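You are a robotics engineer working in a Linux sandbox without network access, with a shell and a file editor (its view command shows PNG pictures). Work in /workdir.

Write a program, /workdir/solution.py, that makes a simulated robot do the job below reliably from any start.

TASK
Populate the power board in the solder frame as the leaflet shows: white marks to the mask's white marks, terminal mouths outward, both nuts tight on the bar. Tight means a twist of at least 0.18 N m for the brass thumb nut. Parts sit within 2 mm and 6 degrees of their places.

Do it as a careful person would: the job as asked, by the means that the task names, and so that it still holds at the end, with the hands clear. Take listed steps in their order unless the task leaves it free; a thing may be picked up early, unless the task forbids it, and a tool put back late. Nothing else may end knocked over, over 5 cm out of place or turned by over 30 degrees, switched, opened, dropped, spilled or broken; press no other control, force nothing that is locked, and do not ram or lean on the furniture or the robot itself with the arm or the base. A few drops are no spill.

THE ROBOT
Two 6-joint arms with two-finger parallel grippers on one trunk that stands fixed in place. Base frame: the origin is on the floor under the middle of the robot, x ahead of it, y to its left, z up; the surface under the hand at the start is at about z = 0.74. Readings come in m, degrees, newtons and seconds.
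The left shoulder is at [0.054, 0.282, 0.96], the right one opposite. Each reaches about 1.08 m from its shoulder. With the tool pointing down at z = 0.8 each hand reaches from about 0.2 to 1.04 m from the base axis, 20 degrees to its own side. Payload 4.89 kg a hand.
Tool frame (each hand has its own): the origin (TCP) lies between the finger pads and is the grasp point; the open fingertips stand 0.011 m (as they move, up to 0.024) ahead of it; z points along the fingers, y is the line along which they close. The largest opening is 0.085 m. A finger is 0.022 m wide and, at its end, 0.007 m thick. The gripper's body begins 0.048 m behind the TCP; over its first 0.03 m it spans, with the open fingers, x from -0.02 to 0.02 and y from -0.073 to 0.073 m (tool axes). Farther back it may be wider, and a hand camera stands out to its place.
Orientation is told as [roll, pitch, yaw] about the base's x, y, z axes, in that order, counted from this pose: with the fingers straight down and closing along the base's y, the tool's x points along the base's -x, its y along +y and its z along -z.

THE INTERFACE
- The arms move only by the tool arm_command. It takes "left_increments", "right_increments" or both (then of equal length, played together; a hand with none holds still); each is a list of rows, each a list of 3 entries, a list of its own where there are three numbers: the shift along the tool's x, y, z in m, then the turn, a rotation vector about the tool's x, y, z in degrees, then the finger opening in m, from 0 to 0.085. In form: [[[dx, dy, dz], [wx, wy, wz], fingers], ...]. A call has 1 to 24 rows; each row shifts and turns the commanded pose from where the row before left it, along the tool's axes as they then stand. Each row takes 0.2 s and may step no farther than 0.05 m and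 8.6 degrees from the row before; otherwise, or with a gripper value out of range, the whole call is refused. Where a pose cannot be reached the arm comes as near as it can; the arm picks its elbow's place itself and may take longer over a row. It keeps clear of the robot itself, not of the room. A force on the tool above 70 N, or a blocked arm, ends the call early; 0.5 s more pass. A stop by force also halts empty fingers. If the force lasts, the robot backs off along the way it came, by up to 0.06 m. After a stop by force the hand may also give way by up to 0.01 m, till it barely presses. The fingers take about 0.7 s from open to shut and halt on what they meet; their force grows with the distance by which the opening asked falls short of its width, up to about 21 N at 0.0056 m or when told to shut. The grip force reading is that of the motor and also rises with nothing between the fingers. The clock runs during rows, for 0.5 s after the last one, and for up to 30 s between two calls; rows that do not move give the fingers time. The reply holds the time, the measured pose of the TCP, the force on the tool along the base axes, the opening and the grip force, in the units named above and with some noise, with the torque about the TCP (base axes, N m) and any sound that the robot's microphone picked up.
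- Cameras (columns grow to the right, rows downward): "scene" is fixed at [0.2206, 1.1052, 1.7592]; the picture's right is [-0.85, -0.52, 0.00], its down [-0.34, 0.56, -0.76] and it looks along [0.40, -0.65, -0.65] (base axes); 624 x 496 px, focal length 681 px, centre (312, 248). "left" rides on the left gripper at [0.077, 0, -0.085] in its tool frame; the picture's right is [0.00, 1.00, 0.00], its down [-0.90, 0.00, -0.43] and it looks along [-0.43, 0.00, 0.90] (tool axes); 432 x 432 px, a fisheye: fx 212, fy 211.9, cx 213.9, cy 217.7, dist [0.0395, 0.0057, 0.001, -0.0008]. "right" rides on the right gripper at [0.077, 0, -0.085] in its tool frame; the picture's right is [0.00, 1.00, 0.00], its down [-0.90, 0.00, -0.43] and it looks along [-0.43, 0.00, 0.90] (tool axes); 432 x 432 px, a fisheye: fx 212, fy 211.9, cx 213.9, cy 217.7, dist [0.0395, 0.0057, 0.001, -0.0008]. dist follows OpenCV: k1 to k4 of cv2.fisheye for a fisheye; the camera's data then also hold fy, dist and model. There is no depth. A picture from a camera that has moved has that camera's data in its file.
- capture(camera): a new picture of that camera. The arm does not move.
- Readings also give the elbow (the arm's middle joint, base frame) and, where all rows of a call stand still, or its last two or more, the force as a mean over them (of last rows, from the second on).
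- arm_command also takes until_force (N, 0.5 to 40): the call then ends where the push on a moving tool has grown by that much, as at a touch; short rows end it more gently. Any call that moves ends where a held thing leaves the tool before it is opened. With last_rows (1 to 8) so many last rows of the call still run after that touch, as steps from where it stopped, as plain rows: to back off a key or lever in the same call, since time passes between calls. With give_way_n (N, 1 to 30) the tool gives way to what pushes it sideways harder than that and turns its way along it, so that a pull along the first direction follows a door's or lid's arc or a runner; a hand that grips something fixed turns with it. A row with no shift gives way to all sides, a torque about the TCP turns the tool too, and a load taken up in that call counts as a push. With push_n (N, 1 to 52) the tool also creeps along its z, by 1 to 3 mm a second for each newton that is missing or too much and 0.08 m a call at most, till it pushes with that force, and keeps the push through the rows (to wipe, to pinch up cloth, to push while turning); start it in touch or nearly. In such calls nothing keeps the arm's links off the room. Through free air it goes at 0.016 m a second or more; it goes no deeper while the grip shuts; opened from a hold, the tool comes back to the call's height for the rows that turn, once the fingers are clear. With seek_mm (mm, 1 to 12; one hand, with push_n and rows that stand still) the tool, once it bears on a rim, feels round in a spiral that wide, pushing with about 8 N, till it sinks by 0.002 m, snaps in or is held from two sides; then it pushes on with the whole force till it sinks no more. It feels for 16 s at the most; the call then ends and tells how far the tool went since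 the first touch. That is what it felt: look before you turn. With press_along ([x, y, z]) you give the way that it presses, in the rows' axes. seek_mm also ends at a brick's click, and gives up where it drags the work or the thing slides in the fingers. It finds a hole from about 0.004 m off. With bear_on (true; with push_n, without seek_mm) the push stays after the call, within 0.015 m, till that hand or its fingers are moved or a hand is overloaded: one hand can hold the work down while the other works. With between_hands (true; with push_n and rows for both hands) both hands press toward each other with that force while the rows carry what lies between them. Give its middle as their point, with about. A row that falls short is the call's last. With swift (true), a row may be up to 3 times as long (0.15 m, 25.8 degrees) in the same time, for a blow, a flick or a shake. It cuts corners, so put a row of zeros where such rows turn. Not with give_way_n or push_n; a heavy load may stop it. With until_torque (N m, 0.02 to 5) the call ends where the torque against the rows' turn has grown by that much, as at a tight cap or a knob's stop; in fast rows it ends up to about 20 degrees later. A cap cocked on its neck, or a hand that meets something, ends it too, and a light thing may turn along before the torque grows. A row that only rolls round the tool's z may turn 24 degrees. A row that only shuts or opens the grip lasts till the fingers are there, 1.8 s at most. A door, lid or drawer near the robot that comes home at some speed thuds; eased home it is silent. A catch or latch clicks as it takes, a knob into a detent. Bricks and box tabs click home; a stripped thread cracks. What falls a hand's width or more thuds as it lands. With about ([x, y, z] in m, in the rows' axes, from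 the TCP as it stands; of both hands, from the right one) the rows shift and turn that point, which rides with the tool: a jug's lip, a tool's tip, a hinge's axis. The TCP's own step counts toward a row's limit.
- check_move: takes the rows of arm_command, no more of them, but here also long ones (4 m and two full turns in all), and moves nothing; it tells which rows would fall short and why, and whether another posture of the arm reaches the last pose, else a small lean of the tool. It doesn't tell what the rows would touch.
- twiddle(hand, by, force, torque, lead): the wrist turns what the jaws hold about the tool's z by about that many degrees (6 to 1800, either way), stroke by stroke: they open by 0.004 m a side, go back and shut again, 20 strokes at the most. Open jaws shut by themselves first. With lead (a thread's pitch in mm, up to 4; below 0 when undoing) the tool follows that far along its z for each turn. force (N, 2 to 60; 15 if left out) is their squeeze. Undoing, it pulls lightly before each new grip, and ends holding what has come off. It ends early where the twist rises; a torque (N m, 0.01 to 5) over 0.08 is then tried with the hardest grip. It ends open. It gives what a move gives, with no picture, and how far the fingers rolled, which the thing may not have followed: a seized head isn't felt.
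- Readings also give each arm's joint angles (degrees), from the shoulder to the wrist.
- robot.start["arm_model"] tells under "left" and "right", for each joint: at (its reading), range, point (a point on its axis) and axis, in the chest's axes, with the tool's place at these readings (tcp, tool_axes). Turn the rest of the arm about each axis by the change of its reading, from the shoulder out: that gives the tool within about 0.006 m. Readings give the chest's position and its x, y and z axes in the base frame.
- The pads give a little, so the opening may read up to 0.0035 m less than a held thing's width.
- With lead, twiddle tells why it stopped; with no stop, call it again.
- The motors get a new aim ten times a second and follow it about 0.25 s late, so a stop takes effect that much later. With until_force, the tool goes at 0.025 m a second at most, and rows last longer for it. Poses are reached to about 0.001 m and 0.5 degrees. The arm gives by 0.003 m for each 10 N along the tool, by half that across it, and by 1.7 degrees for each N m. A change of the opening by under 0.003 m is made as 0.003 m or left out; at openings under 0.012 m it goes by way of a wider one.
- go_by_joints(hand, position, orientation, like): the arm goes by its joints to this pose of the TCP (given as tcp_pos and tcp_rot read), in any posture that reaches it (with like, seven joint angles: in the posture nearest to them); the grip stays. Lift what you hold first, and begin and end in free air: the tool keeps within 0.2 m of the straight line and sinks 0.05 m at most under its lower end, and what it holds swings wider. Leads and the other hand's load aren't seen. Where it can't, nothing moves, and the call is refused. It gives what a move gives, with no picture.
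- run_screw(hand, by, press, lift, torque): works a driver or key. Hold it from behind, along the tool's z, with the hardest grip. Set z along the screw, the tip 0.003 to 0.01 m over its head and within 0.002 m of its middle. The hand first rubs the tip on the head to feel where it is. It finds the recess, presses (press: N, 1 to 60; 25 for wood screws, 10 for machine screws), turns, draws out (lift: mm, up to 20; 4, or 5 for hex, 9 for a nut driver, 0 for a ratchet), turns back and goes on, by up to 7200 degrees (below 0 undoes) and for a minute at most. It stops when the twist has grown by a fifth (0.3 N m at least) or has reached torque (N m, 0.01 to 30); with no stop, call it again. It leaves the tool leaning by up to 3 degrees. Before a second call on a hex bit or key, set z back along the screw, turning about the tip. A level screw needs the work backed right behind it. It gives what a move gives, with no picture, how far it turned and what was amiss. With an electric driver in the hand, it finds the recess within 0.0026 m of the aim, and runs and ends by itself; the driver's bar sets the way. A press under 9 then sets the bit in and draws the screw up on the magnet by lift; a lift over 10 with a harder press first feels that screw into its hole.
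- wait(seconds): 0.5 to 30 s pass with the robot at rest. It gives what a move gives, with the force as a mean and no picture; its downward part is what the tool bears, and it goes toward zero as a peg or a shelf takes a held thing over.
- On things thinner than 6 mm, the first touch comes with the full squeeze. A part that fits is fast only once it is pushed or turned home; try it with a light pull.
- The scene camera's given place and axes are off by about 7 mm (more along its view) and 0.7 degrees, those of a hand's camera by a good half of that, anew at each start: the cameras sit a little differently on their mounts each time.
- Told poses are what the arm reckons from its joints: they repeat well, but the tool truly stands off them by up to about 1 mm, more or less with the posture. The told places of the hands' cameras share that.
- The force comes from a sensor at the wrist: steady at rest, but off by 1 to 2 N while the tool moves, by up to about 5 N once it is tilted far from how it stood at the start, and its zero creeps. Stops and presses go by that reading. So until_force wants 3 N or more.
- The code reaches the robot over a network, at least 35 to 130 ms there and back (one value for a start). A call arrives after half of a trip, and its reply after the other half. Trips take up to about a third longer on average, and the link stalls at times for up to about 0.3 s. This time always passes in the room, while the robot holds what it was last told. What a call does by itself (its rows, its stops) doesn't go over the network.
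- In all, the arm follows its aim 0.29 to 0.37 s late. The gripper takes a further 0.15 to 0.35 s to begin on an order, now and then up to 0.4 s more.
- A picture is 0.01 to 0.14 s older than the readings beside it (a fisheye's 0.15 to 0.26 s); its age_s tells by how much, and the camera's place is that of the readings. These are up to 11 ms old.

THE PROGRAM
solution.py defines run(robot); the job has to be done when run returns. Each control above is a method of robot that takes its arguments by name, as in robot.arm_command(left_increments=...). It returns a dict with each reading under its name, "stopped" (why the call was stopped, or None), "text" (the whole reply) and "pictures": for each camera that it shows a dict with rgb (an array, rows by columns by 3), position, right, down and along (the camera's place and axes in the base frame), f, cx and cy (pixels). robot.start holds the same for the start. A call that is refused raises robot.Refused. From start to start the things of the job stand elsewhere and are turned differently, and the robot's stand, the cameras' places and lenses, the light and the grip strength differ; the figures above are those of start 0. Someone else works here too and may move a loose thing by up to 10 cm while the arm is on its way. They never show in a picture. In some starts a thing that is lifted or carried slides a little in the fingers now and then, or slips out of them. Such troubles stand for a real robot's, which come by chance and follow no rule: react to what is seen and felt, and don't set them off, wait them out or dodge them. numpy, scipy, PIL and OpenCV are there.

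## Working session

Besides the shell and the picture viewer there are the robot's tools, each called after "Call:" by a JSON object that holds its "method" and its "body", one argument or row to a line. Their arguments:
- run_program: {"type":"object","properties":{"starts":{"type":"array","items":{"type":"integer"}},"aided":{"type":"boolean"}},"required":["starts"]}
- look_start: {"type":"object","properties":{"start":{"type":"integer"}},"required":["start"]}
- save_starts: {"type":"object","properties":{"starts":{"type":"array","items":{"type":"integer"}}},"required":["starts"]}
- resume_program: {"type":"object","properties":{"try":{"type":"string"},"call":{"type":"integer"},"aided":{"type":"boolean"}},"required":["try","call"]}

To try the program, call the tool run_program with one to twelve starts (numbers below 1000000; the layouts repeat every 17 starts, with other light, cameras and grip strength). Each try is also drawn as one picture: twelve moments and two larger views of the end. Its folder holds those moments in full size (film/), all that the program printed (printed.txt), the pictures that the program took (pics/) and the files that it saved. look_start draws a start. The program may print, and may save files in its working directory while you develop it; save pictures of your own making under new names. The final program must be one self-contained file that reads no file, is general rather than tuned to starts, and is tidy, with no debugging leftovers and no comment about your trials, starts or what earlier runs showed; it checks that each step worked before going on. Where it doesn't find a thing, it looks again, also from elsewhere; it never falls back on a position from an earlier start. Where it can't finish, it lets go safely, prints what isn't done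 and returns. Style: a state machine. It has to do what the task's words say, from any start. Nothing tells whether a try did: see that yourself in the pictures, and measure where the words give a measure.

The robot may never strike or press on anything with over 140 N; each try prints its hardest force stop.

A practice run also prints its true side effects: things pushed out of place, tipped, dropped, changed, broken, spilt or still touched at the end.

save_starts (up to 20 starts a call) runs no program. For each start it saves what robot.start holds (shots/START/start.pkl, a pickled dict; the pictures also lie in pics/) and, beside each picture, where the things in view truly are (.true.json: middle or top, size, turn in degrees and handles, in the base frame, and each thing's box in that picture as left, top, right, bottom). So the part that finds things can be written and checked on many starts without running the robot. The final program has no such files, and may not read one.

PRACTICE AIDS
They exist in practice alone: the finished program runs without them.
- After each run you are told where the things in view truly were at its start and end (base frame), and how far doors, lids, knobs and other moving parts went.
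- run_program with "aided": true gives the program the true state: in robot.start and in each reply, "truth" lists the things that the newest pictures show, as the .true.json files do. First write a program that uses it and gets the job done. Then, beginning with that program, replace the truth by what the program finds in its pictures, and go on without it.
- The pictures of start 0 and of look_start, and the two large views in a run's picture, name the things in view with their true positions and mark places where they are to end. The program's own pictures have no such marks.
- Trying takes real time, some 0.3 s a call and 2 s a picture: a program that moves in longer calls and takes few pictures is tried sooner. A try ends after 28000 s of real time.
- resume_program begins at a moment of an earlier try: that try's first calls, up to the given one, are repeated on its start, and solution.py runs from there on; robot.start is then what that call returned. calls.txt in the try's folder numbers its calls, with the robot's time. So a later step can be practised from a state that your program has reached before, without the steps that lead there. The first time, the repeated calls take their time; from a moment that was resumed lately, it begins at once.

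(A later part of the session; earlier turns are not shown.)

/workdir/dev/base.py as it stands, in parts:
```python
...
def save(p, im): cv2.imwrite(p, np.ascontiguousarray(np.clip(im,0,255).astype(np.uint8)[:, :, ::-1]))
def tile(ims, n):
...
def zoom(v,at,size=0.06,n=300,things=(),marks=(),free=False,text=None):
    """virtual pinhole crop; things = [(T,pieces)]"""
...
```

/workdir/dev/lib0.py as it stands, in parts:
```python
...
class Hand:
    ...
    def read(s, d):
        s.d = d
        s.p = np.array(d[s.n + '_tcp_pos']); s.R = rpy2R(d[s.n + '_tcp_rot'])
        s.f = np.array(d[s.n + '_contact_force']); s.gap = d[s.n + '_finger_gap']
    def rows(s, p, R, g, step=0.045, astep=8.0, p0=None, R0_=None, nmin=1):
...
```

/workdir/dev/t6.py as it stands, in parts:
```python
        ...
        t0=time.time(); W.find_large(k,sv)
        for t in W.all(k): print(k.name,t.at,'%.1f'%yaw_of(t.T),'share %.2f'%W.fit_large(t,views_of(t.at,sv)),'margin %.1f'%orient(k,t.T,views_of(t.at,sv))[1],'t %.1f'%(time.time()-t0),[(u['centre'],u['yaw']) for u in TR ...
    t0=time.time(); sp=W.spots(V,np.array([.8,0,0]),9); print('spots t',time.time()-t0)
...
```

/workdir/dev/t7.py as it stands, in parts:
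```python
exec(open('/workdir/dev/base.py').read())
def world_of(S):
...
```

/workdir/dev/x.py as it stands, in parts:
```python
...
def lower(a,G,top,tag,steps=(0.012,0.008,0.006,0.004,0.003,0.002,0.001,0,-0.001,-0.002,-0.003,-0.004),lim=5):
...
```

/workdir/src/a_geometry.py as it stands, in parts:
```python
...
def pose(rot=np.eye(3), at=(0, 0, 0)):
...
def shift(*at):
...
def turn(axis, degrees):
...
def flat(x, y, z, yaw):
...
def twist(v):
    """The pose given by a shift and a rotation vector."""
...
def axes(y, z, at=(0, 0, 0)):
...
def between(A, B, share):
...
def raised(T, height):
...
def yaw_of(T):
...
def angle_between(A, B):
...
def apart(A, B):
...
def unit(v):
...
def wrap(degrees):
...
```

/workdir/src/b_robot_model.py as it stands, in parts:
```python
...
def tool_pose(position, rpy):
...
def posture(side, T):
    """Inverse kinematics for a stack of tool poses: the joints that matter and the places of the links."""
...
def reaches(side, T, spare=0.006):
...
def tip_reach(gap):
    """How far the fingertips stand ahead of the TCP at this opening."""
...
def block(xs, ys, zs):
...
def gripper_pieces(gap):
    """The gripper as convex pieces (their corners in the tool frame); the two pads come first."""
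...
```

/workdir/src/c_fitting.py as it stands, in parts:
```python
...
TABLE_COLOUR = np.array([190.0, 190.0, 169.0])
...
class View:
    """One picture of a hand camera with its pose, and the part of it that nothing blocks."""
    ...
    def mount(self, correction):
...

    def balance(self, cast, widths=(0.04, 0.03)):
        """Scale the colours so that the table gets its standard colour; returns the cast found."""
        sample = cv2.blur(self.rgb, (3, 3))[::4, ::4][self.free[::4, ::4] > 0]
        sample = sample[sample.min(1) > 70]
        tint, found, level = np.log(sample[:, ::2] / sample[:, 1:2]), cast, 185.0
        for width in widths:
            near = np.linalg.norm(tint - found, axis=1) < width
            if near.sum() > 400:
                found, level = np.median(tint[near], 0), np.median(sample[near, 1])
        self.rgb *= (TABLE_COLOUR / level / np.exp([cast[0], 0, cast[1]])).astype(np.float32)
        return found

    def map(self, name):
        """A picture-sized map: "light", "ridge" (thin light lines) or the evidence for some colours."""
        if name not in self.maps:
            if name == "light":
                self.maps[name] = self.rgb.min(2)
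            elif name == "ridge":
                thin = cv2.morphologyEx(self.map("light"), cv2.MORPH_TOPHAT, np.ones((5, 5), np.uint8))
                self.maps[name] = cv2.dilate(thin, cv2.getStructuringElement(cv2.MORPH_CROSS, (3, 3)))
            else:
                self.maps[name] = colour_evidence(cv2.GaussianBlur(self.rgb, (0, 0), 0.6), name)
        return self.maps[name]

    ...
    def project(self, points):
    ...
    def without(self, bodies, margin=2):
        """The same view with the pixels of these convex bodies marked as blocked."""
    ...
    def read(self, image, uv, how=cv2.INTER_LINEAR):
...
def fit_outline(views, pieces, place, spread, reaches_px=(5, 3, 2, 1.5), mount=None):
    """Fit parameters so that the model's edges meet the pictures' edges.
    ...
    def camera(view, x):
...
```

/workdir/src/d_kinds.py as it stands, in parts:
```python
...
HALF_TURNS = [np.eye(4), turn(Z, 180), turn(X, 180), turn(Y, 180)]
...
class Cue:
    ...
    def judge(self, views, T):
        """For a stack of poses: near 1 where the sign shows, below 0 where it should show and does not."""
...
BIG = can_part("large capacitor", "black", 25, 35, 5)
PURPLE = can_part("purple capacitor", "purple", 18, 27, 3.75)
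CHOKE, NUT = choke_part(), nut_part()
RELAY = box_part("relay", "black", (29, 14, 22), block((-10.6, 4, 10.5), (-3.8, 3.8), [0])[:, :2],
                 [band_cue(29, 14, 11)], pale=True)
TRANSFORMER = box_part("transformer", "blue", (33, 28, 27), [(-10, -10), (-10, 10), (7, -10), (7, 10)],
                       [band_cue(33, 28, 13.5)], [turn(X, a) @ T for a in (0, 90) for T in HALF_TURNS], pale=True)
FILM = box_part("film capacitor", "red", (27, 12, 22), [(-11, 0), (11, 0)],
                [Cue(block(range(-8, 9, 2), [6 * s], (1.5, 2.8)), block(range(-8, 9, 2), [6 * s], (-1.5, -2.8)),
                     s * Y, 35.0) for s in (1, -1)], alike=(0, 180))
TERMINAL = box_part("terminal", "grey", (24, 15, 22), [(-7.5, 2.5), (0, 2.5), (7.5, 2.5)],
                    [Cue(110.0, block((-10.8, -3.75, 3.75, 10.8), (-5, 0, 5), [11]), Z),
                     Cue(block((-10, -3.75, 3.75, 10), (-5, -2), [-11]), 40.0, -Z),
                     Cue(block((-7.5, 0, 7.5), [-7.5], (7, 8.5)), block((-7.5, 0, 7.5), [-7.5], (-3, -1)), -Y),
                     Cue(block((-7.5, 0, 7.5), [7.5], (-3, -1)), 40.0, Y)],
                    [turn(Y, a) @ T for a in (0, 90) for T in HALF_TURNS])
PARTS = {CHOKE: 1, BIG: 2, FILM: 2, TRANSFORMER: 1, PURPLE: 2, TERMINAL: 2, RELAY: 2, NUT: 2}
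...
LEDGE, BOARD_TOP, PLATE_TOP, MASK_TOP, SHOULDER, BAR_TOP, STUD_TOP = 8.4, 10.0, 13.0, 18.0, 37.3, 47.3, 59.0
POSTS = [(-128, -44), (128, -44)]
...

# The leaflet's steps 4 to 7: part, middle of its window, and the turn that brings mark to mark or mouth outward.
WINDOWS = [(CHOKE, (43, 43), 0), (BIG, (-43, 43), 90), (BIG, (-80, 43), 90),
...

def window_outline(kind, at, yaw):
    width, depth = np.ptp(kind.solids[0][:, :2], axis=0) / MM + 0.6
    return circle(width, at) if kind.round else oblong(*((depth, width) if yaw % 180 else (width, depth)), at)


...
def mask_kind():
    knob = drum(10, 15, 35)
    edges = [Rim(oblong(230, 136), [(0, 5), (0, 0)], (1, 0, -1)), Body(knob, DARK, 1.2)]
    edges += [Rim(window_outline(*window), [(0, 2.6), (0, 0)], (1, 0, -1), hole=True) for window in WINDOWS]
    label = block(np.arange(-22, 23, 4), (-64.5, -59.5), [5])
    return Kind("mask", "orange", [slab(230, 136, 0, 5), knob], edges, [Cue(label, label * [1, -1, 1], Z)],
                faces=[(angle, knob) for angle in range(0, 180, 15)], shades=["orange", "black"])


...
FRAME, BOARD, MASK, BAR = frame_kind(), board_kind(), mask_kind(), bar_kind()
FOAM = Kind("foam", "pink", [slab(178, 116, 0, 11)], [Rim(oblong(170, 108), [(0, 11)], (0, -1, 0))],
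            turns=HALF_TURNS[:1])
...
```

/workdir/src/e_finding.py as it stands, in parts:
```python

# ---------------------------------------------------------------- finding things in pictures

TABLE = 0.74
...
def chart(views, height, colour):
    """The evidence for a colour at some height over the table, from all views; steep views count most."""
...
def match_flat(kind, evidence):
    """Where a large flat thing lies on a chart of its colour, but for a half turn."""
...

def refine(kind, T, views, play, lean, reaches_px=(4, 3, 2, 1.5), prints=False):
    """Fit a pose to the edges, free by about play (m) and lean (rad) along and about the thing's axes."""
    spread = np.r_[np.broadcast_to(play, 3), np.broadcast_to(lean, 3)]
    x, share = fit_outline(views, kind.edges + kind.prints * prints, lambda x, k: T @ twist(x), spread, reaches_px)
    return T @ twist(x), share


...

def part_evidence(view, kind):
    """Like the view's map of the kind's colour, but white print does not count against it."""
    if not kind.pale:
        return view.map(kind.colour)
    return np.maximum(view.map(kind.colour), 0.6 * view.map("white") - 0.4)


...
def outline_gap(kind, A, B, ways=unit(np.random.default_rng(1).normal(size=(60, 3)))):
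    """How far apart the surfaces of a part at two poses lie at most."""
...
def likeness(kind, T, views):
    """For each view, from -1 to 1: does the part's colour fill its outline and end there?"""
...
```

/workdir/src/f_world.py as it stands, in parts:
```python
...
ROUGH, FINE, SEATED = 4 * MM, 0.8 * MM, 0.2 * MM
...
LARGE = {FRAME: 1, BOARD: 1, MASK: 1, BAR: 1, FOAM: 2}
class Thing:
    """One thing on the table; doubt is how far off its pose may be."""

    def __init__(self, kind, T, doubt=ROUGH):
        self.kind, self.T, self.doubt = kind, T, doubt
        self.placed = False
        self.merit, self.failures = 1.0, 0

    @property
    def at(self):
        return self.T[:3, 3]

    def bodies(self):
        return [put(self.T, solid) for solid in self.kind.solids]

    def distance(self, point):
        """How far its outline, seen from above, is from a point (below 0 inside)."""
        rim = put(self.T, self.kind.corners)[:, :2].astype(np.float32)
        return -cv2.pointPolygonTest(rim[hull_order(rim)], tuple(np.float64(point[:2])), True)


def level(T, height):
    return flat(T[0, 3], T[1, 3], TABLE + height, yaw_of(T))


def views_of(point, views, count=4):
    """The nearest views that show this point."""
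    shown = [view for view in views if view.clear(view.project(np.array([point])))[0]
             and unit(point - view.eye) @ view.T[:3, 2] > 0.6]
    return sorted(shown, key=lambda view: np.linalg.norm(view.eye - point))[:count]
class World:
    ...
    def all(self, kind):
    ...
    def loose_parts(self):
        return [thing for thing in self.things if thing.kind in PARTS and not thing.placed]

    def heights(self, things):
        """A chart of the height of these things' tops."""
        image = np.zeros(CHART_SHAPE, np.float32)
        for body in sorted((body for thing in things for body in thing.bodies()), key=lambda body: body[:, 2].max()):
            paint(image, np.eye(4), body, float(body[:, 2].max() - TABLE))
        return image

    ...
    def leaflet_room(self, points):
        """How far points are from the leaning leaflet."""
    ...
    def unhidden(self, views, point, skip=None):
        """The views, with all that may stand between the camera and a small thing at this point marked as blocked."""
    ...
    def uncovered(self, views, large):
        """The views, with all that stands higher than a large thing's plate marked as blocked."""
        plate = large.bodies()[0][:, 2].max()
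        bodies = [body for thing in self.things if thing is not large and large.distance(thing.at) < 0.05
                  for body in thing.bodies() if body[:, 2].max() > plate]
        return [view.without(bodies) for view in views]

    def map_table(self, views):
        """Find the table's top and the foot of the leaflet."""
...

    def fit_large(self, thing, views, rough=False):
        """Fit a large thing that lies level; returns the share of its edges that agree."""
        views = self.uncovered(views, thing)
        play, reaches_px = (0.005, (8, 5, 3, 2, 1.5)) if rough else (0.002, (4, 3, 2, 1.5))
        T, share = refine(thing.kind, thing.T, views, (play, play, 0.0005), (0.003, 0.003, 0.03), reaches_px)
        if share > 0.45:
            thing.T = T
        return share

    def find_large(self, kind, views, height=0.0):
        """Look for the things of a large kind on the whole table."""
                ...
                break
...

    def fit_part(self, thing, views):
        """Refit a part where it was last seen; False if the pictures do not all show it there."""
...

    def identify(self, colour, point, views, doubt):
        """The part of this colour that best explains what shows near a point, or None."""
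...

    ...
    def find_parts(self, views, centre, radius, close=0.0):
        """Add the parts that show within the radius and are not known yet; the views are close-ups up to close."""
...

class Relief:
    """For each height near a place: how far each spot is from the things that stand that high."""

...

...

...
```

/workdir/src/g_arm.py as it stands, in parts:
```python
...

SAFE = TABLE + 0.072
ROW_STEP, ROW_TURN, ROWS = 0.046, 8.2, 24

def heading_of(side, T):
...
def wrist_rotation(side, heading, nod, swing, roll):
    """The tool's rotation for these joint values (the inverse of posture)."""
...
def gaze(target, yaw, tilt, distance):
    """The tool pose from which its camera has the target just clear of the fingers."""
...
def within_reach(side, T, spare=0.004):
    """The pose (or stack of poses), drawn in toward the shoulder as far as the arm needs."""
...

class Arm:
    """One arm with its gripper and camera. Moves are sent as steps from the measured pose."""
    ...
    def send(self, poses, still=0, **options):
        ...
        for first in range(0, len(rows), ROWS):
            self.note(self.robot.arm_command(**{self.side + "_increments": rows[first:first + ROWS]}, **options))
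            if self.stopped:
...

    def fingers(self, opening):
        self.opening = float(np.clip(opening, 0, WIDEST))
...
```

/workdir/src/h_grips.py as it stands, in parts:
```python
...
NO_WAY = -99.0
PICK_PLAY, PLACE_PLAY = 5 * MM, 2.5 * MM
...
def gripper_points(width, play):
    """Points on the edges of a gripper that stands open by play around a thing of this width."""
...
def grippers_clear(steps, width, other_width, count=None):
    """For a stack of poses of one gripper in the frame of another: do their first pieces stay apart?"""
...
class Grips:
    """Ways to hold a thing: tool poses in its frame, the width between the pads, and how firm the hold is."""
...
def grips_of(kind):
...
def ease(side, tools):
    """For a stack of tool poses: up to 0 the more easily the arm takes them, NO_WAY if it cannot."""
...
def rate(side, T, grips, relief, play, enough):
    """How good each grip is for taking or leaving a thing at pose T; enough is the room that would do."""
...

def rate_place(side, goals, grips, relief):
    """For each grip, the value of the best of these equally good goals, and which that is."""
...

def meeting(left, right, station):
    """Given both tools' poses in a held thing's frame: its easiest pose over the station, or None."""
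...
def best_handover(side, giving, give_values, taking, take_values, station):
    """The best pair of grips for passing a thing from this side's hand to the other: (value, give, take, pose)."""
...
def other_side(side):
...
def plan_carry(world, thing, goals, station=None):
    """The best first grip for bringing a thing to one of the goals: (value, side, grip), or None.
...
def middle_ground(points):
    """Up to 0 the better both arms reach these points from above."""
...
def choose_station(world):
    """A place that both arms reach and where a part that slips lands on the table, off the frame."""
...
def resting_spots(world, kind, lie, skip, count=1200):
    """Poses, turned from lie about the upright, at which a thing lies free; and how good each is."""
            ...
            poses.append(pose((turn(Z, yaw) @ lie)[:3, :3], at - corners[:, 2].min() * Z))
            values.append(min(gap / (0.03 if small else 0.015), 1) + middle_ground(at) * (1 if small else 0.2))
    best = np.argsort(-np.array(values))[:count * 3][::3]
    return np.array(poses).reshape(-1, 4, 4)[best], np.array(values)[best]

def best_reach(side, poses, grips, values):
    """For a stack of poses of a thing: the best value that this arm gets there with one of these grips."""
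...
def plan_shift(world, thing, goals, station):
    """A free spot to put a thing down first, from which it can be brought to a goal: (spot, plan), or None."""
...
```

```bash
cd /workdir; python - <<'E'
s=open('src/e_finding.py').read()
old=s[s.index('def refine'):s.index('def part_evidence')]
new='''def nudged(T, x):
    """The pose, shifted and turned about its own origin by a small step along the outer axes."""
    return pose(twist(x)[:3, :3] @ T[:3, :3], T[:3, 3] + x[:3])


def refine(kind, T, views, play, lean, reaches_px=(4, 3, 2, 1.5), prints=False):
    """Fit a pose to the edges, free by about play (m) along and lean (rad) about the base's axes."""
    spread = np.r_[np.broadcast_to(play, 3), np.broadcast_to(lean, 3)]
    x, share = fit_outline(views, kind.edges + kind.prints * prints, lambda x, k: nudged(T, x), spread, reaches_px)
    return nudged(T, x), share


def orient(kind, T, views, trust=0.0):
    """Of the poses with this outline, the one that the cues speak for, and by how much over any unlike one."""
    if not kind.cues:
        return T, 9.0
    poses = T @ kind.turns
    alike = np.array([turn(Z, yaw)[:3, :3] for yaw in kind.alike])

    def like(P):
        return np.einsum("kij,nij->kn", P[:3, :3] @ alike, poses[:, :3, :3]).max(0) > 2.4

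    votes = sum(cue.judge(views, poses) for cue in kind.cues) + trust * like(T) - 1e-3 * (np.arange(len(poses)) > 0)
    best = poses[np.argmax(votes)]
    return best, votes.max() - votes[~like(best)].max()


'''
s=s.replace(old,new); open('src/e_finding.py','w').write(s)

s=open('src/c_fitting.py').read()
old=s[s.index('    def balance'):s.index('    def map(')]
new='''    def table_tint(self, start, widths):
        """The logs of the table's red and blue over its green, and its green, as this camera shows them."""
        sample = cv2.blur(self.rgb, (3, 3))[::4, ::4][self.free[::4, ::4] > 0]
        sample = sample[sample.min(1) > 70]
        tint, found, green = np.log(sample[:, ::2] / sample[:, 1:2]), start, 185.0
        for width in widths:
            near = np.linalg.norm(tint - found, axis=1) < width
            if near.sum() > 400:
                found, green = np.median(tint[near], 0), np.median(sample[near, 1])
        return found, green

    def balance(self, cast):
        """Scale the colours so that the table gets its standard colour."""
        green = self.table_tint(cast, (0.04, 0.03))[1]
        self.rgb *= (TABLE_COLOUR / green / np.exp([cast[0], 0, cast[1]])).astype(np.float32)

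'''
s=s.replace(old,new); open('src/c_fitting.py','w').write(s)

s=open('src/g_arm.py').read()
s=s[:s.index('class Arm:')]+'''def squared(kind, T):
    """A thing's pose in the tool's frame as the shutting pads leave it: flat between them and in their middle."""
    y = T[1, :3]
    closing, solid = max(kind.faces, key=lambda face: abs(face[0] @ y))
    closing = unit(y * [1, 1, 0]) if kind.round else closing * np.sign(closing @ y)
    middle = (solid.max(0) + solid.min(0)) / 2
    rot = cv2.Rodrigues(np.cross(T[:3, :3] @ closing, Y))[0] @ T[:3, :3]
    return pose(rot, put(T, middle) * [1, 0, 1] - rot @ middle)


class Setback(Exception):
    """A move went otherwise than planned."""


class Dropped(Setback):
    """The held thing has left the fingers."""


class Arm:
    """One arm with its gripper and camera. held is the thing in its fingers and grip that thing's pose in the tool."""

    def __init__(self, robot, side, world):
        self.robot, self.side, self.world = robot, side, world
        self.rest = tool_pose([0.55, 0.48 if side == "left" else -0.48, 1.0], [0, 0, 0])
        self.opening, self.held, self.grip, self.width = WIDEST, None, None, 0.0
        self.mount, self.cast, self.blur, self.lenses = np.eye(4), None, 8, []
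        self.partner = None
        self.note(robot.start)
        self.aim = self.T

    def note(self, reply):
        key = self.side + "_"
        self.T = tool_pose(reply[key + "tcp_pos"], reply[key + "tcp_rot"])
        self.force = np.array(reply[key + "contact_force"])
        self.torque = np.array(reply[key + "wrist_torque"])
        self.gap = reply[key + "finger_gap"]
        if self.held:
            self.held.T = self.T @ self.grip

    def send(self, poses, still=0, **options):
        """Go through these poses; returns why the robot ended the move early, if it did."""
        rows, last, stopped = [], self.aim, None
        for T in poses:
            step = inv(last) @ T
            rows.append([step[:3, 3].tolist(), np.degrees(cv2.Rodrigues(step[:3, :3])[0].ravel()).tolist(),
                         self.opening])
            last = T
        rows += [[[0.0] * 3, [0.0] * 3, self.opening]] * still
        while rows and not stopped:
            reply = self.robot.arm_command(**{self.side + "_increments": rows[:ROWS]}, **options)
            rows, stopped = rows[ROWS:], reply["stopped"]
            self.note(reply)
        self.aim = self.T if stopped or apart(last, self.T) > 2 * MM else between(last, self.T, 0.7)
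        if self.held and self.gap < self.width - 5 * MM:
            raise Dropped(f"the {self.held.kind.name} slipped out")
        return stopped

    def follow(self, corners, step=ROW_STEP, **options):
        poses, last = [], self.aim
        for T in corners:
            n = int(max(apart(last, T) / step, angle_between(last, T) / ROW_TURN)) + 1
            poses += [between(last, T, (k + 1) / n) for k in range(n)]
            last = T
        return self.send(poses, **options)

    def feel(self, goal, force=4.0):
        """Go straight to the goal, ever more slowly, until a touch; returns how far short of it the tool stopped."""
        start, length = self.aim, max(apart(self.aim, goal), MM)
        left = np.r_[np.arange(0, 0.012, 0.002), np.arange(0.012, 0.2, 0.005)]
        shares = 1 - left[left < length][::-1] / length
        if angle_between(start, goal) * shares[0] > ROW_TURN or angle_between(start, goal) > ROW_TURN * length / 0.005:
            raise Setback("the tool is turned too far from its aim")
        self.send([between(start, goal, share) for share in shares], still=1, until_force=force)
        return float((goal[:3, 3] - self.T[:3, 3]) @ unit(goal[:3, 3] - start[:3, 3]))

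    def fingers(self, opening):
        self.opening = float(np.clip(opening, 0, WIDEST))
        self.send([], still=2)

    def shut(self, thing, width):
        """Shut the fingers on a thing; False if they do not meet its width."""
        self.fingers(0.0)
        if not width - 4 * MM < self.gap < width + 1.5 * MM:
            return False
        self.held, self.grip, self.width = thing, squared(thing.kind, inv(self.T) @ thing.T), width
        return True

    def let_go(self, play=4 * MM):
        self.held = None
        self.fingers(self.width + play)

    def corners(self):
        load = [put(self.grip, self.held.kind.corners)] if self.held else []
        return np.vstack(gripper_pieces(self.gap) + gripper_pieces(self.gap if load else self.opening) + load)

    def lifted(self, T, floor=SAFE):
        """The pose, raised until the gripper and its load are above the floor."""
        return within_reach(self.side, raised(T, max(floor - put(T, self.corners())[:, 2].min(), 0)))

    def travel(self, goal, floor=SAFE, still=2):
        """Up, across above the floor within the wrist's range and clear of the leaflet, and down to the goal."""
        start, end, corners = self.lifted(self.aim, floor), self.lifted(goal, floor), self.corners()
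        joints = [np.array([heading_of(self.side, T)] + [posture(self.side, T)[k] for k in ("nod", "swing", "roll")])
                  for T in (start, end)]
        swing = joints[1] - joints[0]
        n = int(max(apart(start, end) / (0.85 * ROW_STEP), 1.1 * angle_between(start, end) / ROW_TURN,
                    1.1 * np.linalg.norm([*swing[1:3], swing[3] + swing[0]]) / ROW_TURN)) + 1
        way = [start] * (apart(start, self.aim) > MM)
        for share in np.arange(1, n) / n:
            T = self.lifted(pose(wrist_rotation(self.side, *(joints[0] + share * swing)),
                                 between(start, end, share)[:3, 3]), floor)
            while self.world.leaflet_room(put(T, corners)).min() < 0.008:
                T = shift(-0.004 * self.world.leaflet[:3, 1]) @ T
            way.append(T)
        stopped = self.follow(way + [end] * (apart(end, goal) > MM) + [goal], still=still)
        if apart(self.T, goal) > 3 * MM or angle_between(self.T, goal) > 2:
            stopped = stopped or self.follow([goal], still=2)
        if apart(self.T, goal) > 4 * MM or angle_between(self.T, goal) > 3:
            raise Setback(stopped or "the arm fell short")

    def back_off(self, distance):
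        """Draw the tool back along its own axis."""
        self.follow([within_reach(self.side, self.aim @ shift(0, 0, -distance))], step=0.025, still=2)

    def rise(self, floor=SAFE):
        self.follow([within_reach(self.side, raised(self.aim, 0.025)), self.lifted(raised(self.aim, 0.025), floor)],
                    step=0.02, still=2)

    def park(self):
        if apart(self.T, self.rest) > 0.02:
            self.travel(self.rest, still=0)

    def look(self):
        """A colour-balanced picture with both grippers marked as blocked."""
        reply = self.robot.capture(camera=self.side)
        self.note(reply)
        view = View(reply["pictures"][self.side], self.mount)
        self.lenses.append(inv(self.T) @ view.told)
        lens = np.mean(self.lenses, 0)
        view.tool = view.told @ inv(pose(Rotation.from_matrix(lens[:3, :3]).as_matrix(), lens[:3, 3]))
        view.arm, other = self, self.partner
        fingers = gripper_pieces(max(self.gap, self.width - MM) if self.held else self.gap)[:11]
        view = view.without([put(view.tool, piece) for piece in fingers], self.blur)
        if apart(other.T, self.T) < 0.3:
            view = view.without([put(other.T, piece) for piece in gripper_pieces(other.gap)], self.blur + 1)
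        if self.cast is None:
            spots = view.project(block(np.arange(0.68, 0.95, 0.01), np.arange(-0.4, 0.6, 0.01), [TABLE]))
            colours = view.read(view.rgb, spots)[view.clear(spots)] + 1
            self.cast = view.table_tint(np.median(np.log(colours[:, ::2] / colours[:, 1:2]), 0), (0.05, 0.04, 0.03))[0]
        view.balance(self.cast)
        return view

    def fit_grip(self, views, wide=False):
        """Refit how the held thing sits in the fingers; returns the share of its edges that agree, and the
        offset at which the other arm's camera sees it."""
        kind, own = self.held.kind, [view.arm is self for view in views]
        spread = np.r_[1.5 * MM, 0.4 * MM, 1.5 * MM, 0.012, 0.07, 0.012, 0.06 if kind.round else 1e-4, [0.8 * MM] * 3]
        pivot = shift(0, 0, tip_reach(self.width) - 0.006)

        def fit(grip, reaches_px, pieces):
            def place(x, k):
                tool = views[k].tool if own[k] else shift(x[7:]) @ self.T
                return tool @ moved(x)

            def moved(x):
                return pivot @ twist(x) @ inv(pivot) @ grip @ turn(Z, np.degrees(x[6]))

            x, share = fit_outline(views, pieces, place, spread, reaches_px)
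            return share, moved(x), x[7:]

        starts = [(0, 0, 0)] + wide * [(x, z, a) for x in (-4, 0, 4) for z in (-4, 0, 4, 8) for a in (-24, -12, 0, 12, 24)]
        fits = [fit(pivot @ shift(x * MM, 0, z * MM) @ turn(Y, a) @ inv(pivot) @ self.grip, (4, 3, 2, 1.5), kind.edges)
                for x, z, a in starts]
        share, grip, offset = max(fits, key=lambda item: item[0] - 8 * outline_gap(kind, item[1], self.grip))
        if share > 0.45 and kind in PARTS and kind.cues:
            grip = inv(self.T) @ orient(kind, self.T @ grip, views, 0.35)[0]
            if kind.prints:
                _, grip, offset = fit(grip, (2.5, 1.5), kind.edges + kind.prints)
        if share > 0.45:
            self.grip = grip
            self.held.T = self.T @ grip
        return share, offset
'''
open('src/g_arm.py','w').write(s)

s=open('src/h_grips.py').read()
old=s[s.index('def rate_place'):s.index('def meeting')]
new='''def rate_place(side, goals, grips, relief, planning=True):
    """For each grip, the value of the best of these equally good goals, and which that is.

    A plan keeps more room than a grip that has been taken and measured needs.
    """
    sink, play = (1.2 * MM, PLACE_PLAY) if planning else (-0.3 * MM, 0.0)
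    values = np.array([rate(side, raised(goal, -sink), grips, relief, play, 2 * MM) for goal in goals])
    return values.max(0), values.argmax(0)


'''
s=s.replace(old,new)
s=s.replace('''            values.append(min(gap / (0.03 if small else 0.015), 1) + middle_ground(at) * (1 if small else 0.2))
''','''            values.append(min(gap / (0.03 if small else 0.015), 1) + middle_ground(at) * (1 if small else 0.2)
                          - np.linalg.norm((at - lie[:3, 3])[:2]))
''')
s+='''

def choose_gazes(world, side, target, distance, count):
    """Tool poses that show a point from well spread sides, in the order of the wrist's roll; and their worth."""
    choices = [(yaw, tilt, distance * far) for yaw in range(-180, 180, 20) for tilt in (-10, 5, 20, 32, 44)
               for far in (1, 1.2, 1.5)]
    tools = np.array([gaze(target, *choice) for choice in choices])
    points = gripper_points(WIDEST, 0.0)[::3]
    value = ease(side, tools) - np.array([abs(tilt - 20) / 60 + 1.2 * (far / distance - 1) for _, tilt, far in choices])
    low = (tools[:, 2, :3] @ points.T).min(1) + tools[:, 2, 3]
    value[(low < LOW) | (world.leaflet_room(points @ tools[:, :3, :3].transpose(0, 2, 1)
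                                            + tools[:, None, :3, 3]).min(1) < 0.012)] = NO_WAY
    rays = unit(tools[:, :3, :3] @ LENS + tools[:, :3, 3] - target)
    chosen, spread, worth = [], np.ones(len(tools)), 0.0
    while len(chosen) < count and value.max() > NO_WAY / 2:
        chosen.append(np.argmax(value + 2.2 * spread))
        worth += 3 + value[chosen[-1]] + 2.2 * spread[chosen[-1]]
        spread = np.minimum(spread, np.linalg.norm(rays - rays[chosen[-1]], axis=1) * (count / 3.3))
    return sorted(tools[chosen], key=lambda T: posture(side, T)["roll"]), worth
'''
open('src/h_grips.py','w').write(s)
s=open('src/g_arm.py').read()
s=s.replace("SAFE = TABLE + 0.072\n","SAFE, LOW = TABLE + 0.072, TABLE + 0.064\n"); open('src/g_arm.py','w').write(s)

s=open('src/d_kinds.py').read()
old=s[s.index("# The leaflet's steps 4 to 7"):s.index('def window_outline')]
new='''# The leaflet's step, the part, the middle of its window, and the turn that brings mark to mark or mouth outward.
WINDOWS = [(4, CHOKE, (43, 43), 0), (4, BIG, (-43, 43), 90), (4, BIG, (-80, 43), 90),
           (5, FILM, (80, 43), 0), (5, FILM, (-30, 0), 90), (5, TRANSFORMER, (-70, 0), 0),
           (6, PURPLE, (38, 0), 180), (6, PURPLE, (76, 0), 90),
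           (7, TERMINAL, (-75, -44), 0), (7, TERMINAL, (75, -44), 0), (7, RELAY, (-26, -44), 0), (7, RELAY, (26, -44), 0)]


'''
s=s.replace(old,new).replace("window_outline(*window)","window_outline(*window[1:])")
open('src/d_kinds.py','w').write(s)

s=open('src/f_world.py').read()
s=s.replace('''    """One thing on the table; doubt is how far off its pose may be."""''','''    """One thing on the table; doubt is how far off its pose may be, seat its pose in the frame once it is put in."""''')
s=s.replace('''        self.placed = False
        self.merit, self.failures = 1.0, 0
''','''        self.seat, self.merit, self.sureness = None, 1.0, 0.0
''')
s=s.replace("and not thing.placed]","and thing.seat is None]")
s=s.replace('''        plate = large.bodies()[0][:, 2].max()
        bodies = [body for thing in self.things if thing is not large and large.distance(thing.at) < 0.05
                  for body in thing.bodies() if body[:, 2].max() > plate]
''','''        plate = TABLE if large.kind is FRAME else large.bodies()[0][:, 2].max()
        bodies = [body for thing in self.things if thing is not large and large.distance(thing.at) < 0.05
                  for body in thing.bodies() if body[:, 2].max() > plate]
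''')
s=s.replace('''    def heights(self''','''    @property
    def frame(self):
        return self.all(FRAME)[0]

    def fit_frame(self, views, rough=False):
        """Refit the frame, by its mask once that is in, and carry along what sits in it; False if it is not there."""
        guide = next((mask for mask in self.all(MASK) if mask.seat is not None), self.frame)
        seat = np.eye(4) if guide.seat is None else guide.seat
        guide.T = level(guide.T, seat[2, 3])
        if self.fit_large(guide, views, rough) < 0.5:
            return False
        self.move_frame(guide.T @ inv(seat))
        return True

    def move_frame(self, T):
        self.frame.T = T
        for thing in self.things:
            if thing.seat is not None:
                thing.T = T @ thing.seat

    def heights(self''')
s=s.replace("        if share > 0.45:\n            thing.T = T\n        return share","        if share >= 0.5:\n            thing.T = T\n        return share")
open('src/f_world.py','w').write(s)
E
cat > src/i_job.py <<'E'


# ---------------------------------------------------------------- the job, as a state machine

PITCH, THREAD, TIGHT = 1.0 * MM, 6.2 * MM, 0.21
MOST_TRIES, MOST_SURVEYS = 14, 8


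class Step:
    """One thing to put in: the leaflet's step that it belongs to, its kind and its pose in the frame."""

    def __init__(self, stage, kind, at, height, yaw=0):
        self.stage, self.kind = stage, kind
        self.seat = flat(at[0] * MM, at[1] * MM, height, yaw)
        self.tries = 0

    def goals(self, frame):
        return [frame.T @ self.seat @ turn(Z, yaw) for yaw in self.kind.alike]


def leaflet_steps():
    steps = [Step(2, BOARD, (0, 0), LEDGE * MM), Step(3, MASK, (0, 0), PLATE_TOP * MM)]
    steps += [Step(stage, kind, at, BOARD_TOP * MM - kind.bottom, yaw) for stage, kind, at, yaw in WINDOWS]
    steps += [Step(8, BAR, (0, POSTS[0][1]), SHOULDER * MM)]
    return steps + [Step(9, NUT, at, BAR_TOP * MM + THREAD - NUT.bottom) for at in POSTS]


def overlap(thing, T, kind, margin):
    """Does a thing, seen from above, reach into the outline of another kind at pose T?"""
    other = Thing(kind, T)
    return any(a.distance(point) < margin for a, b in ((thing, other), (other, thing))
               for point in [b.at, *put(b.T, b.kind.corners[::max(len(b.kind.corners) // 24, 1)])])


class Job:
    """Each state is a method that does one thing, checks it and names the next state."""

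    def __init__(self, robot):
        self.world = World()
        self.arms = {side: Arm(robot, side, self.world) for side in SIDES}
        for side, arm in self.arms.items():
            arm.partner = self.arms[other_side(side)]
        self.todo = leaflet_steps()
        self.state, self.surveys, self.setbacks = "calibrate", 0, 0
        self.thing = self.arm = self.grip = self.spot = self.station = self.passing = None
        self.aside, self.passes, self.presses = False, 0, 0

    def run(self):
        while self.state != "done":
            try:
                self.state = getattr(self, self.state)()
            except (Setback, self.arms["left"].robot.Refused) as trouble:
                print(f"Setback in state {self.state}: {trouble}")
                self.setbacks += 1
                self.state = ("done" if self.setbacks > 45 else "finish" if self.setbacks > 40
                              else "find_dropped" if isinstance(trouble, Dropped) else "recover")

    @property
    def step(self):
        return self.todo[0]

    def goals(self):
        """The poses that the thing at hand is on its way to."""
        return [self.spot] if self.spot is not None else self.step.goals(self.world.frame)

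    def use(self, arm):
        arm.partner.park()
        self.arm = arm
        return arm

    def pictures(self, target, distance, count, sides=SIDES):
        """Views of a point from several sides, by the arm that is better placed for it."""
        offers = [(*choose_gazes(self.world, side, target, distance, count), self.arms[side]) for side in sides]
        tools, _, arm = max(offers, key=lambda offer: offer[1] + 0.5 * (offer[2] is self.arm))
        arm.partner.park()
        arm.opening, views = WIDEST, []
        for T in tools[::-1] if posture(arm.side, arm.T)["roll"] > 0 else tools:
            arm.travel(T, LOW)
            views.append(arm.look())
        self.arm = self.arm if self.arm and self.arm.held else arm
        return views

    def overview(self, shifted=0.0):
        views = []
        for arm, columns in zip(self.arms.values(), ((0.4, 0.62, 0.18), (-0.26, -0.48, -0.04))):
            self.use(arm).opening = WIDEST
            for x, tilt, row in ((0.73, 0, columns), (1.0, 12, sorted(columns, key=abs))):
                for y in row:
                    arm.travel(within_reach(arm.side, gaze(np.array([x, y + shifted, TABLE]), 0, tilt, 0.27), 0.01))
                    views.append(arm.look())
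        return views

    # ---- finding out where things are

    def calibrate(self):
        """Find the frame, and on it how each camera truly sits on its hand."""
        self.surveys += 1
        views = self.overview(0.03 * (self.surveys - 1))
        self.world.map_table(views)
        T, score = match_flat(FRAME, chart(views, PLATE_TOP * MM, FRAME.colour))
        for arm in list(self.arms.values())[::-1]:
            around_frame = self.pictures(T[:3, 3] + 0.15 * (arm.rest[1, 3] - T[1, 3]) * Y, 0.17, 6, [arm.side])
            spread = [0.005, 0.005, 0.0002, 0.001, 0.001, 0.03] + [0.004] * 3 + [0.01] * 3
            fits = [(*fit_outline(around_frame, FRAME.edges, lambda x, k: start @ twist(x), spread,
                                  (12, 8, 5, 3, 2, 1.5), lambda x: twist(x[6:])), start) for start in T @ FRAME.turns]
            x, share, start = max(fits, key=lambda fit: fit[1])
            if score < 0.25 or share < 0.7:
                return "calibrate" if self.surveys < 3 else "finish"
            T, arm.mount, arm.blur = level(start @ twist(x), 0.0), twist(x[6:]), 2
            views += around_frame
            for view in views:
                view.mount(view.arm.mount)
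        self.world.things = [Thing(FRAME, orient(FRAME, T, around_frame)[0], FINE)]
        self.world.map_table(views)
        self.take_stock(views)
        return "choose"

    def take_stock(self, views):
        world = self.world
        world.things = [thing for thing in world.things if thing.kind is FRAME or thing.seat is not None]
        for kind in (FOAM, BAR, MASK, BOARD):
            if not world.all(kind):
                world.find_large(kind, views)
        world.find_parts(views, world.frame.at, 2.0)
        self.station = choose_station(world)

    def survey(self):
        """Look over the whole table again, from other places."""
        self.surveys += 1
        if self.surveys > MOST_SURVEYS:
            return "finish"
        views = self.overview(0.05 * (self.surveys % 3 - 1))
        views += self.pictures(self.world.frame.at, 0.17, 3)
        self.find_frame_in(views)
        self.take_stock(views)
        return "choose"

    def find_frame_in(self, views):
        world = self.world
        if world.fit_frame(views_of(world.frame.at, views), True):
            return True
        masked = any(mask.seat is not None for mask in world.all(MASK))
        kind = MASK if masked else FRAME
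        T, score = match_flat(kind, chart(views, (MASK_TOP if masked else PLATE_TOP) * MM, kind.colour))
        was = world.frame.T
        world.move_frame(min(level(T, 0.0) @ FRAME.turns, key=lambda turned: angle_between(turned, was)))
        if score > 0.15 and world.fit_frame(views_of(world.frame.at, views), True):
            return True
        world.move_frame(was)
        return False

    def find_frame(self):
        """The frame is not where it was: look for it with a free hand."""
        busy = [arm for arm in self.arms.values() if arm.held]
        sides = [busy[0].partner.side] if busy else SIDES
        self.step.tries += 1
        if self.find_frame_in(self.pictures(self.world.frame.at, 0.2, 3, sides)) and self.step.tries < MOST_TRIES:
            return "carry" if busy else "choose"
        return "set_down" if busy else "survey"

    def choose(self):
        """Choose the thing for the leaflet's next step."""
        self.aside, self.spot = False, None
        if not self.todo or self.step.tries >= MOST_TRIES:
            return "finish"
        self.step.tries += 1
        kind, loose = self.step.kind, [thing for thing in self.world.things if thing.seat is None]
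        needed = sum(step.kind is kind for step in self.todo)
        fitting = sorted((thing for thing in loose if thing.kind is kind), key=lambda thing: -thing.merit)[:needed]
        unsure = [thing for thing in loose if thing.kind in PARTS and thing.doubt > FINE
                  and thing.kind.shades[0] == kind.shades[0]]
        if not fitting + unsure:
            return "survey"
        if self.step.tries % 4 == 0:
            fitting = fitting[::-1]
        self.thing = (fitting + sorted(unsure, key=lambda thing: thing.merit))[0]
        return "look"

    def look(self):
        """Close-ups of the thing and of what lies around it."""
        world, thing = self.world, self.thing
        if thing.kind in LARGE:
            views = self.pictures(thing.at, 0.18, 3)
            if not world.fit_loose(thing, views):
                world.find_large(thing.kind, views)
                return "choose"
            world.renew(views, thing.at, thing.kind.radius + 0.02)
            return "plan"
        views = self.pictures(thing.at, 0.145, 4)
        world.things.remove(thing)
        world.renew(views, thing.at, 0.06)
        found = [other for other in world.loose_parts() if other.distance(thing.at) < 0.012 and other.doubt == FINE
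                 and other.kind is thing.kind and world.fit_part(other, views)]
        if not found:
            return "choose"
        self.thing = min(found, key=lambda other: other.distance(thing.at))
        return "plan" if self.aside or thing.kind is self.step.kind else "choose"

    # ---- moving a thing

    def plan(self):
        """Choose a hand and a grip; first clear away what is in the way, or move the thing to a better place."""
        world, thing = self.world, self.thing
        self.spot, self.passes, self.presses = None, 0, 0
        goals = [] if self.aside else self.goals()
        others = [other for other in world.loose_parts() if other is not thing]
        blockers = [other for other in others if goals and overlap(other, goals[0], thing.kind, 0.004)
                    or thing.kind in LARGE and overlap(other, thing.T, thing.kind, -0.002)]
        station = self.station if thing.kind in PARTS else None
        plan = None
        if not blockers:
            plan = goals and plan_carry(world, thing, goals, station)
            if not plan or plan[0] < 0.3:
                self.spot, plan = plan_shift(world, thing, goals, station) or (None, plan)
        if not plan:
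            near = sorted((other for other in others if thing.distance(other.at) < 0.045),
                          key=lambda other: thing.distance(other.at))
            if self.aside or not blockers + near:
                return "choose"
            self.thing, self.aside = (blockers + near)[self.step.tries // 3 % len(blockers or near)], True
            return "look"
        self.use(self.arms[plan[1]])
        self.grip = plan[2]
        return "pick"

    def pick(self):
        """Come over the thing, make sure that it is still there, take it and lift it."""
        arm, thing, width = self.arm, self.thing, self.grip.widths[0]
        relief, goal = Relief(self.world, thing.at, thing), thing.T @ self.grip.tools
        play = next((play for play in (0.012, 0.009, 0.007) if relief.room(goal, gripper_points(width, play))[0] > MM),
                    PICK_PLAY)
        arm.opening = float(width + play)
        arm.travel(within_reach(arm.side, goal[0] @ shift(0, 0, -0.04)))
        if not self.world.confirm(thing, arm.look()):
            return "look_again"
        goal = thing.T @ self.grip.tools[0]
        arm.follow([within_reach(arm.side, goal @ shift(0, 0, -0.028))])
        if arm.feel(goal) > 3 * MM or not arm.shut(thing, width):
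            arm.fingers(width + play)
            arm.back_off(0.035)
            return "look_again"
        arm.rise()
        share, _ = arm.fit_grip([arm.look()])
        return "carry" if share > 0.55 else "inspect"

    def look_again(self):
        self.step.tries += 1
        return "look" if self.step.tries < MOST_TRIES else "finish"

    def carry(self):
        """Decide from how the thing sits in the fingers: put it down with this grip, or pass it to the other hand."""
        arm, goals = self.arm, self.goals()
        held, relief = Grips([inv(arm.grip)], [arm.width], [1.0]), Relief(self.world, goals[0][:3, 3], self.thing)
        value, which = rate_place(arm.side, goals, held, relief, planning=False)
        self.passing = None
        if self.thing.kind in PARTS and self.spot is None and self.passes < 3 and value[0] < (-0.9 if self.passes else -0.4):
            grips = grips_of(self.thing.kind)
            pair = best_handover(arm.side, held, np.zeros(1), grips,
                                 rate_place(arm.partner.side, goals, grips, relief)[0], self.station)
            if pair and pair[0] > value[0] + 0.8:
                self.passing = (grips[[pair[2]]], pair[3])
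                return "hand_over"
        if value[0] < NO_WAY / 2:
            return "set_down"
        self.goal = goals[which[0]] if self.spot is not None else inv(self.world.frame.T) @ goals[which[0]]
        return "put_in" if self.spot is None else "put_aside"

    def inspect(self):
        """Hold the thing before the other hand's camera to see how it sits in the fingers."""
        arm, other = self.arm, self.arm.partner
        views = [arm.look()]
        middle = arm.grip[:3, 3]
        for side, roll in ((1, 90), (-1, 90), (1, -90), (-1, -90)) if self.thing.kind in PARTS else ():
            lens = shift(middle) @ axes(Z * side, unit(Y * side - 0.2 * Z)) @ turn(Z, roll) @ shift(0, 0.017, -0.15)
            lens[:3, :3] = Rotation.from_matrix(lens[:3, :3]).as_matrix()
            tools = [shift(-middle), shift(-middle) @ lens @ inv(pose(LENS_AXES, LENS))]
            T = meeting(*(tools if arm.side == "left" else tools[::-1]), self.station)
            if T is not None and grippers_clear((inv(tools[0]) @ tools[1])[None], arm.width, 0.076)[0]:
                arm.travel(T @ tools[0])
                views, other.opening = [arm.look()], WIDEST
                other.travel(T @ tools[1] @ shift(0, 0, -0.08), still=0)
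                other.follow([T @ tools[1]], still=2)
                views.append(other.look())
                other.back_off(0.08)
                break
        share, _ = arm.fit_grip(views, wide=True)
        other.park()
        return "carry" if share > 0.5 else "set_down"

    def hand_over(self):
        """Pass the thing to the other hand, which takes it as it has to go in."""
        giver, taker, thing = self.arm, self.arm.partner, self.thing
        (grip, T), self.passes = self.passing, self.passes + 1
        planned, width = giver.grip, grip.widths[0]
        giver.travel(T @ inv(planned))
        views = [giver.look()]
        taker.opening = float(width + 8 * MM)
        taker.travel(T @ grip.tools[0] @ shift(0, 0, -0.1), still=0)
        taker.follow([T @ grip.tools[0] @ shift(0, 0, -0.04)], still=2)
        share, offset = giver.fit_grip(views + [taker.look()])
        goal = shift(offset) @ thing.T @ grip.tools[0]
        clear = grippers_clear((inv(giver.T) @ thing.T @ grip.tools[0] @ shift(0, 0, -1.5 * MM))[None], giver.width, width)
        if share < 0.5 or not clear[0] and outline_gap(thing.kind, planned, giver.grip) > 1.5 * MM \
                or angle_between(planned, giver.grip) > 20:
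            taker.back_off(0.07)
            taker.park()
            return "inspect" if share < 0.5 else "carry"
        taker.follow([goal @ shift(0, 0, -0.025)])
        short = taker.feel(goal, 3.5)
        thing.T = shift(offset) @ thing.T
        if short > 3 * MM or not taker.shut(thing, width):
            taker.fingers(width + 8 * MM)
            taker.back_off(0.1)
            taker.park()
            return "inspect"
        giver.let_go(8 * MM)
        self.arm = taker
        giver.back_off(0.04)
        share, _ = taker.fit_grip([taker.look(), giver.look()])
        giver.back_off(0.06)
        giver.park()
        return "carry" if share > 0.5 else "inspect"

    def put_in(self):
        """Look at the frame and the grip once more from above the place, then lower the thing and feel it home."""
        world, arm, thing = self.world, self.arm, self.thing
        was, grip = world.frame.T @ self.goal @ inv(arm.grip), arm.grip
        arm.travel(arm.lifted(was))
        view = arm.look()
        if arm.fit_grip([view])[0] < 0.5 or outline_gap(thing.kind, grip, arm.grip) > 2.5 * MM:
            self.presses += 1
            return "inspect" if self.presses < 5 else "set_down"
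        if thing.kind not in (BOARD, MASK) and not world.fit_frame([view]):
            return "find_frame"
        goal = world.frame.T @ self.goal @ inv(arm.grip)
        if apart(goal, was) > 4 * MM:
            return "carry"
        arm.follow([arm.lifted(goal, SAFE - 0.006)])
        if self.seat(goal):
            if thing.kind is NUT:
                return "tighten"
            arm.let_go()
            arm.rise()
            return "check"
        arm.rise()
        self.presses += 1
        return "set_down" if self.presses > 3 else "find_frame" if thing.kind in LARGE else "inspect"

    def seat(self, goal):
        """Lower the held thing until it bears, and feel for the way in if it bears too high."""
        arm = self.arm

        def height():
            return arm.T[2, 3] - goal[2, 3]

        down = (-arm.T[2, :3]).tolist()
        arm.feel(raised(goal, -1.5 * MM))
        if 1.2 * MM < height() < 0.016:
            arm.send([], still=3, push_n=8, seek_mm=3, press_along=down)
        if 2 * MM < height() < 6 * MM and self.thing.kind.prints:
            axis = shift(self.thing.at)
            for yaw in (4, -8, 12, -16):
                arm.send([axis @ turn(Z, yaw * share) @ inv(axis) @ arm.aim for share in (0.25, 0.5, 0.75, 1)],
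                         push_n=5, press_along=down)
                if height() < 2 * MM:
                    break
        return -3 * MM < height() < 2.2 * MM

    def check(self):
        """See that the thing sits in its place, right way round."""
        world, thing = self.world, self.thing
        views = [self.arm.look()]
        for again in (False, True):
            views = self.pictures(thing.at, 0.15, 3) if again else views
            if world.sits(thing, self.goal, views):
                thing.seat, thing.doubt = self.goal, SEATED
                world.move_frame(world.frame.T)
                self.todo.pop(0)
                return "choose"
        return "look_again"

    def put_aside(self):
        """Put the thing down on a free spot."""
        arm = self.arm
        arm.travel(arm.lifted(self.goal @ inv(arm.grip)))
        arm.fit_grip([arm.look()])
        goal = self.goal @ inv(arm.grip)
        arm.follow([arm.lifted(goal, SAFE - 0.006)])
        arm.feel(raised(goal, -2 * MM), 3.0)
        self.thing.doubt = ROUGH
        arm.let_go(7 * MM)
        arm.back_off(0.03)
        return "choose" if self.aside else "look_again"

    def set_down(self):
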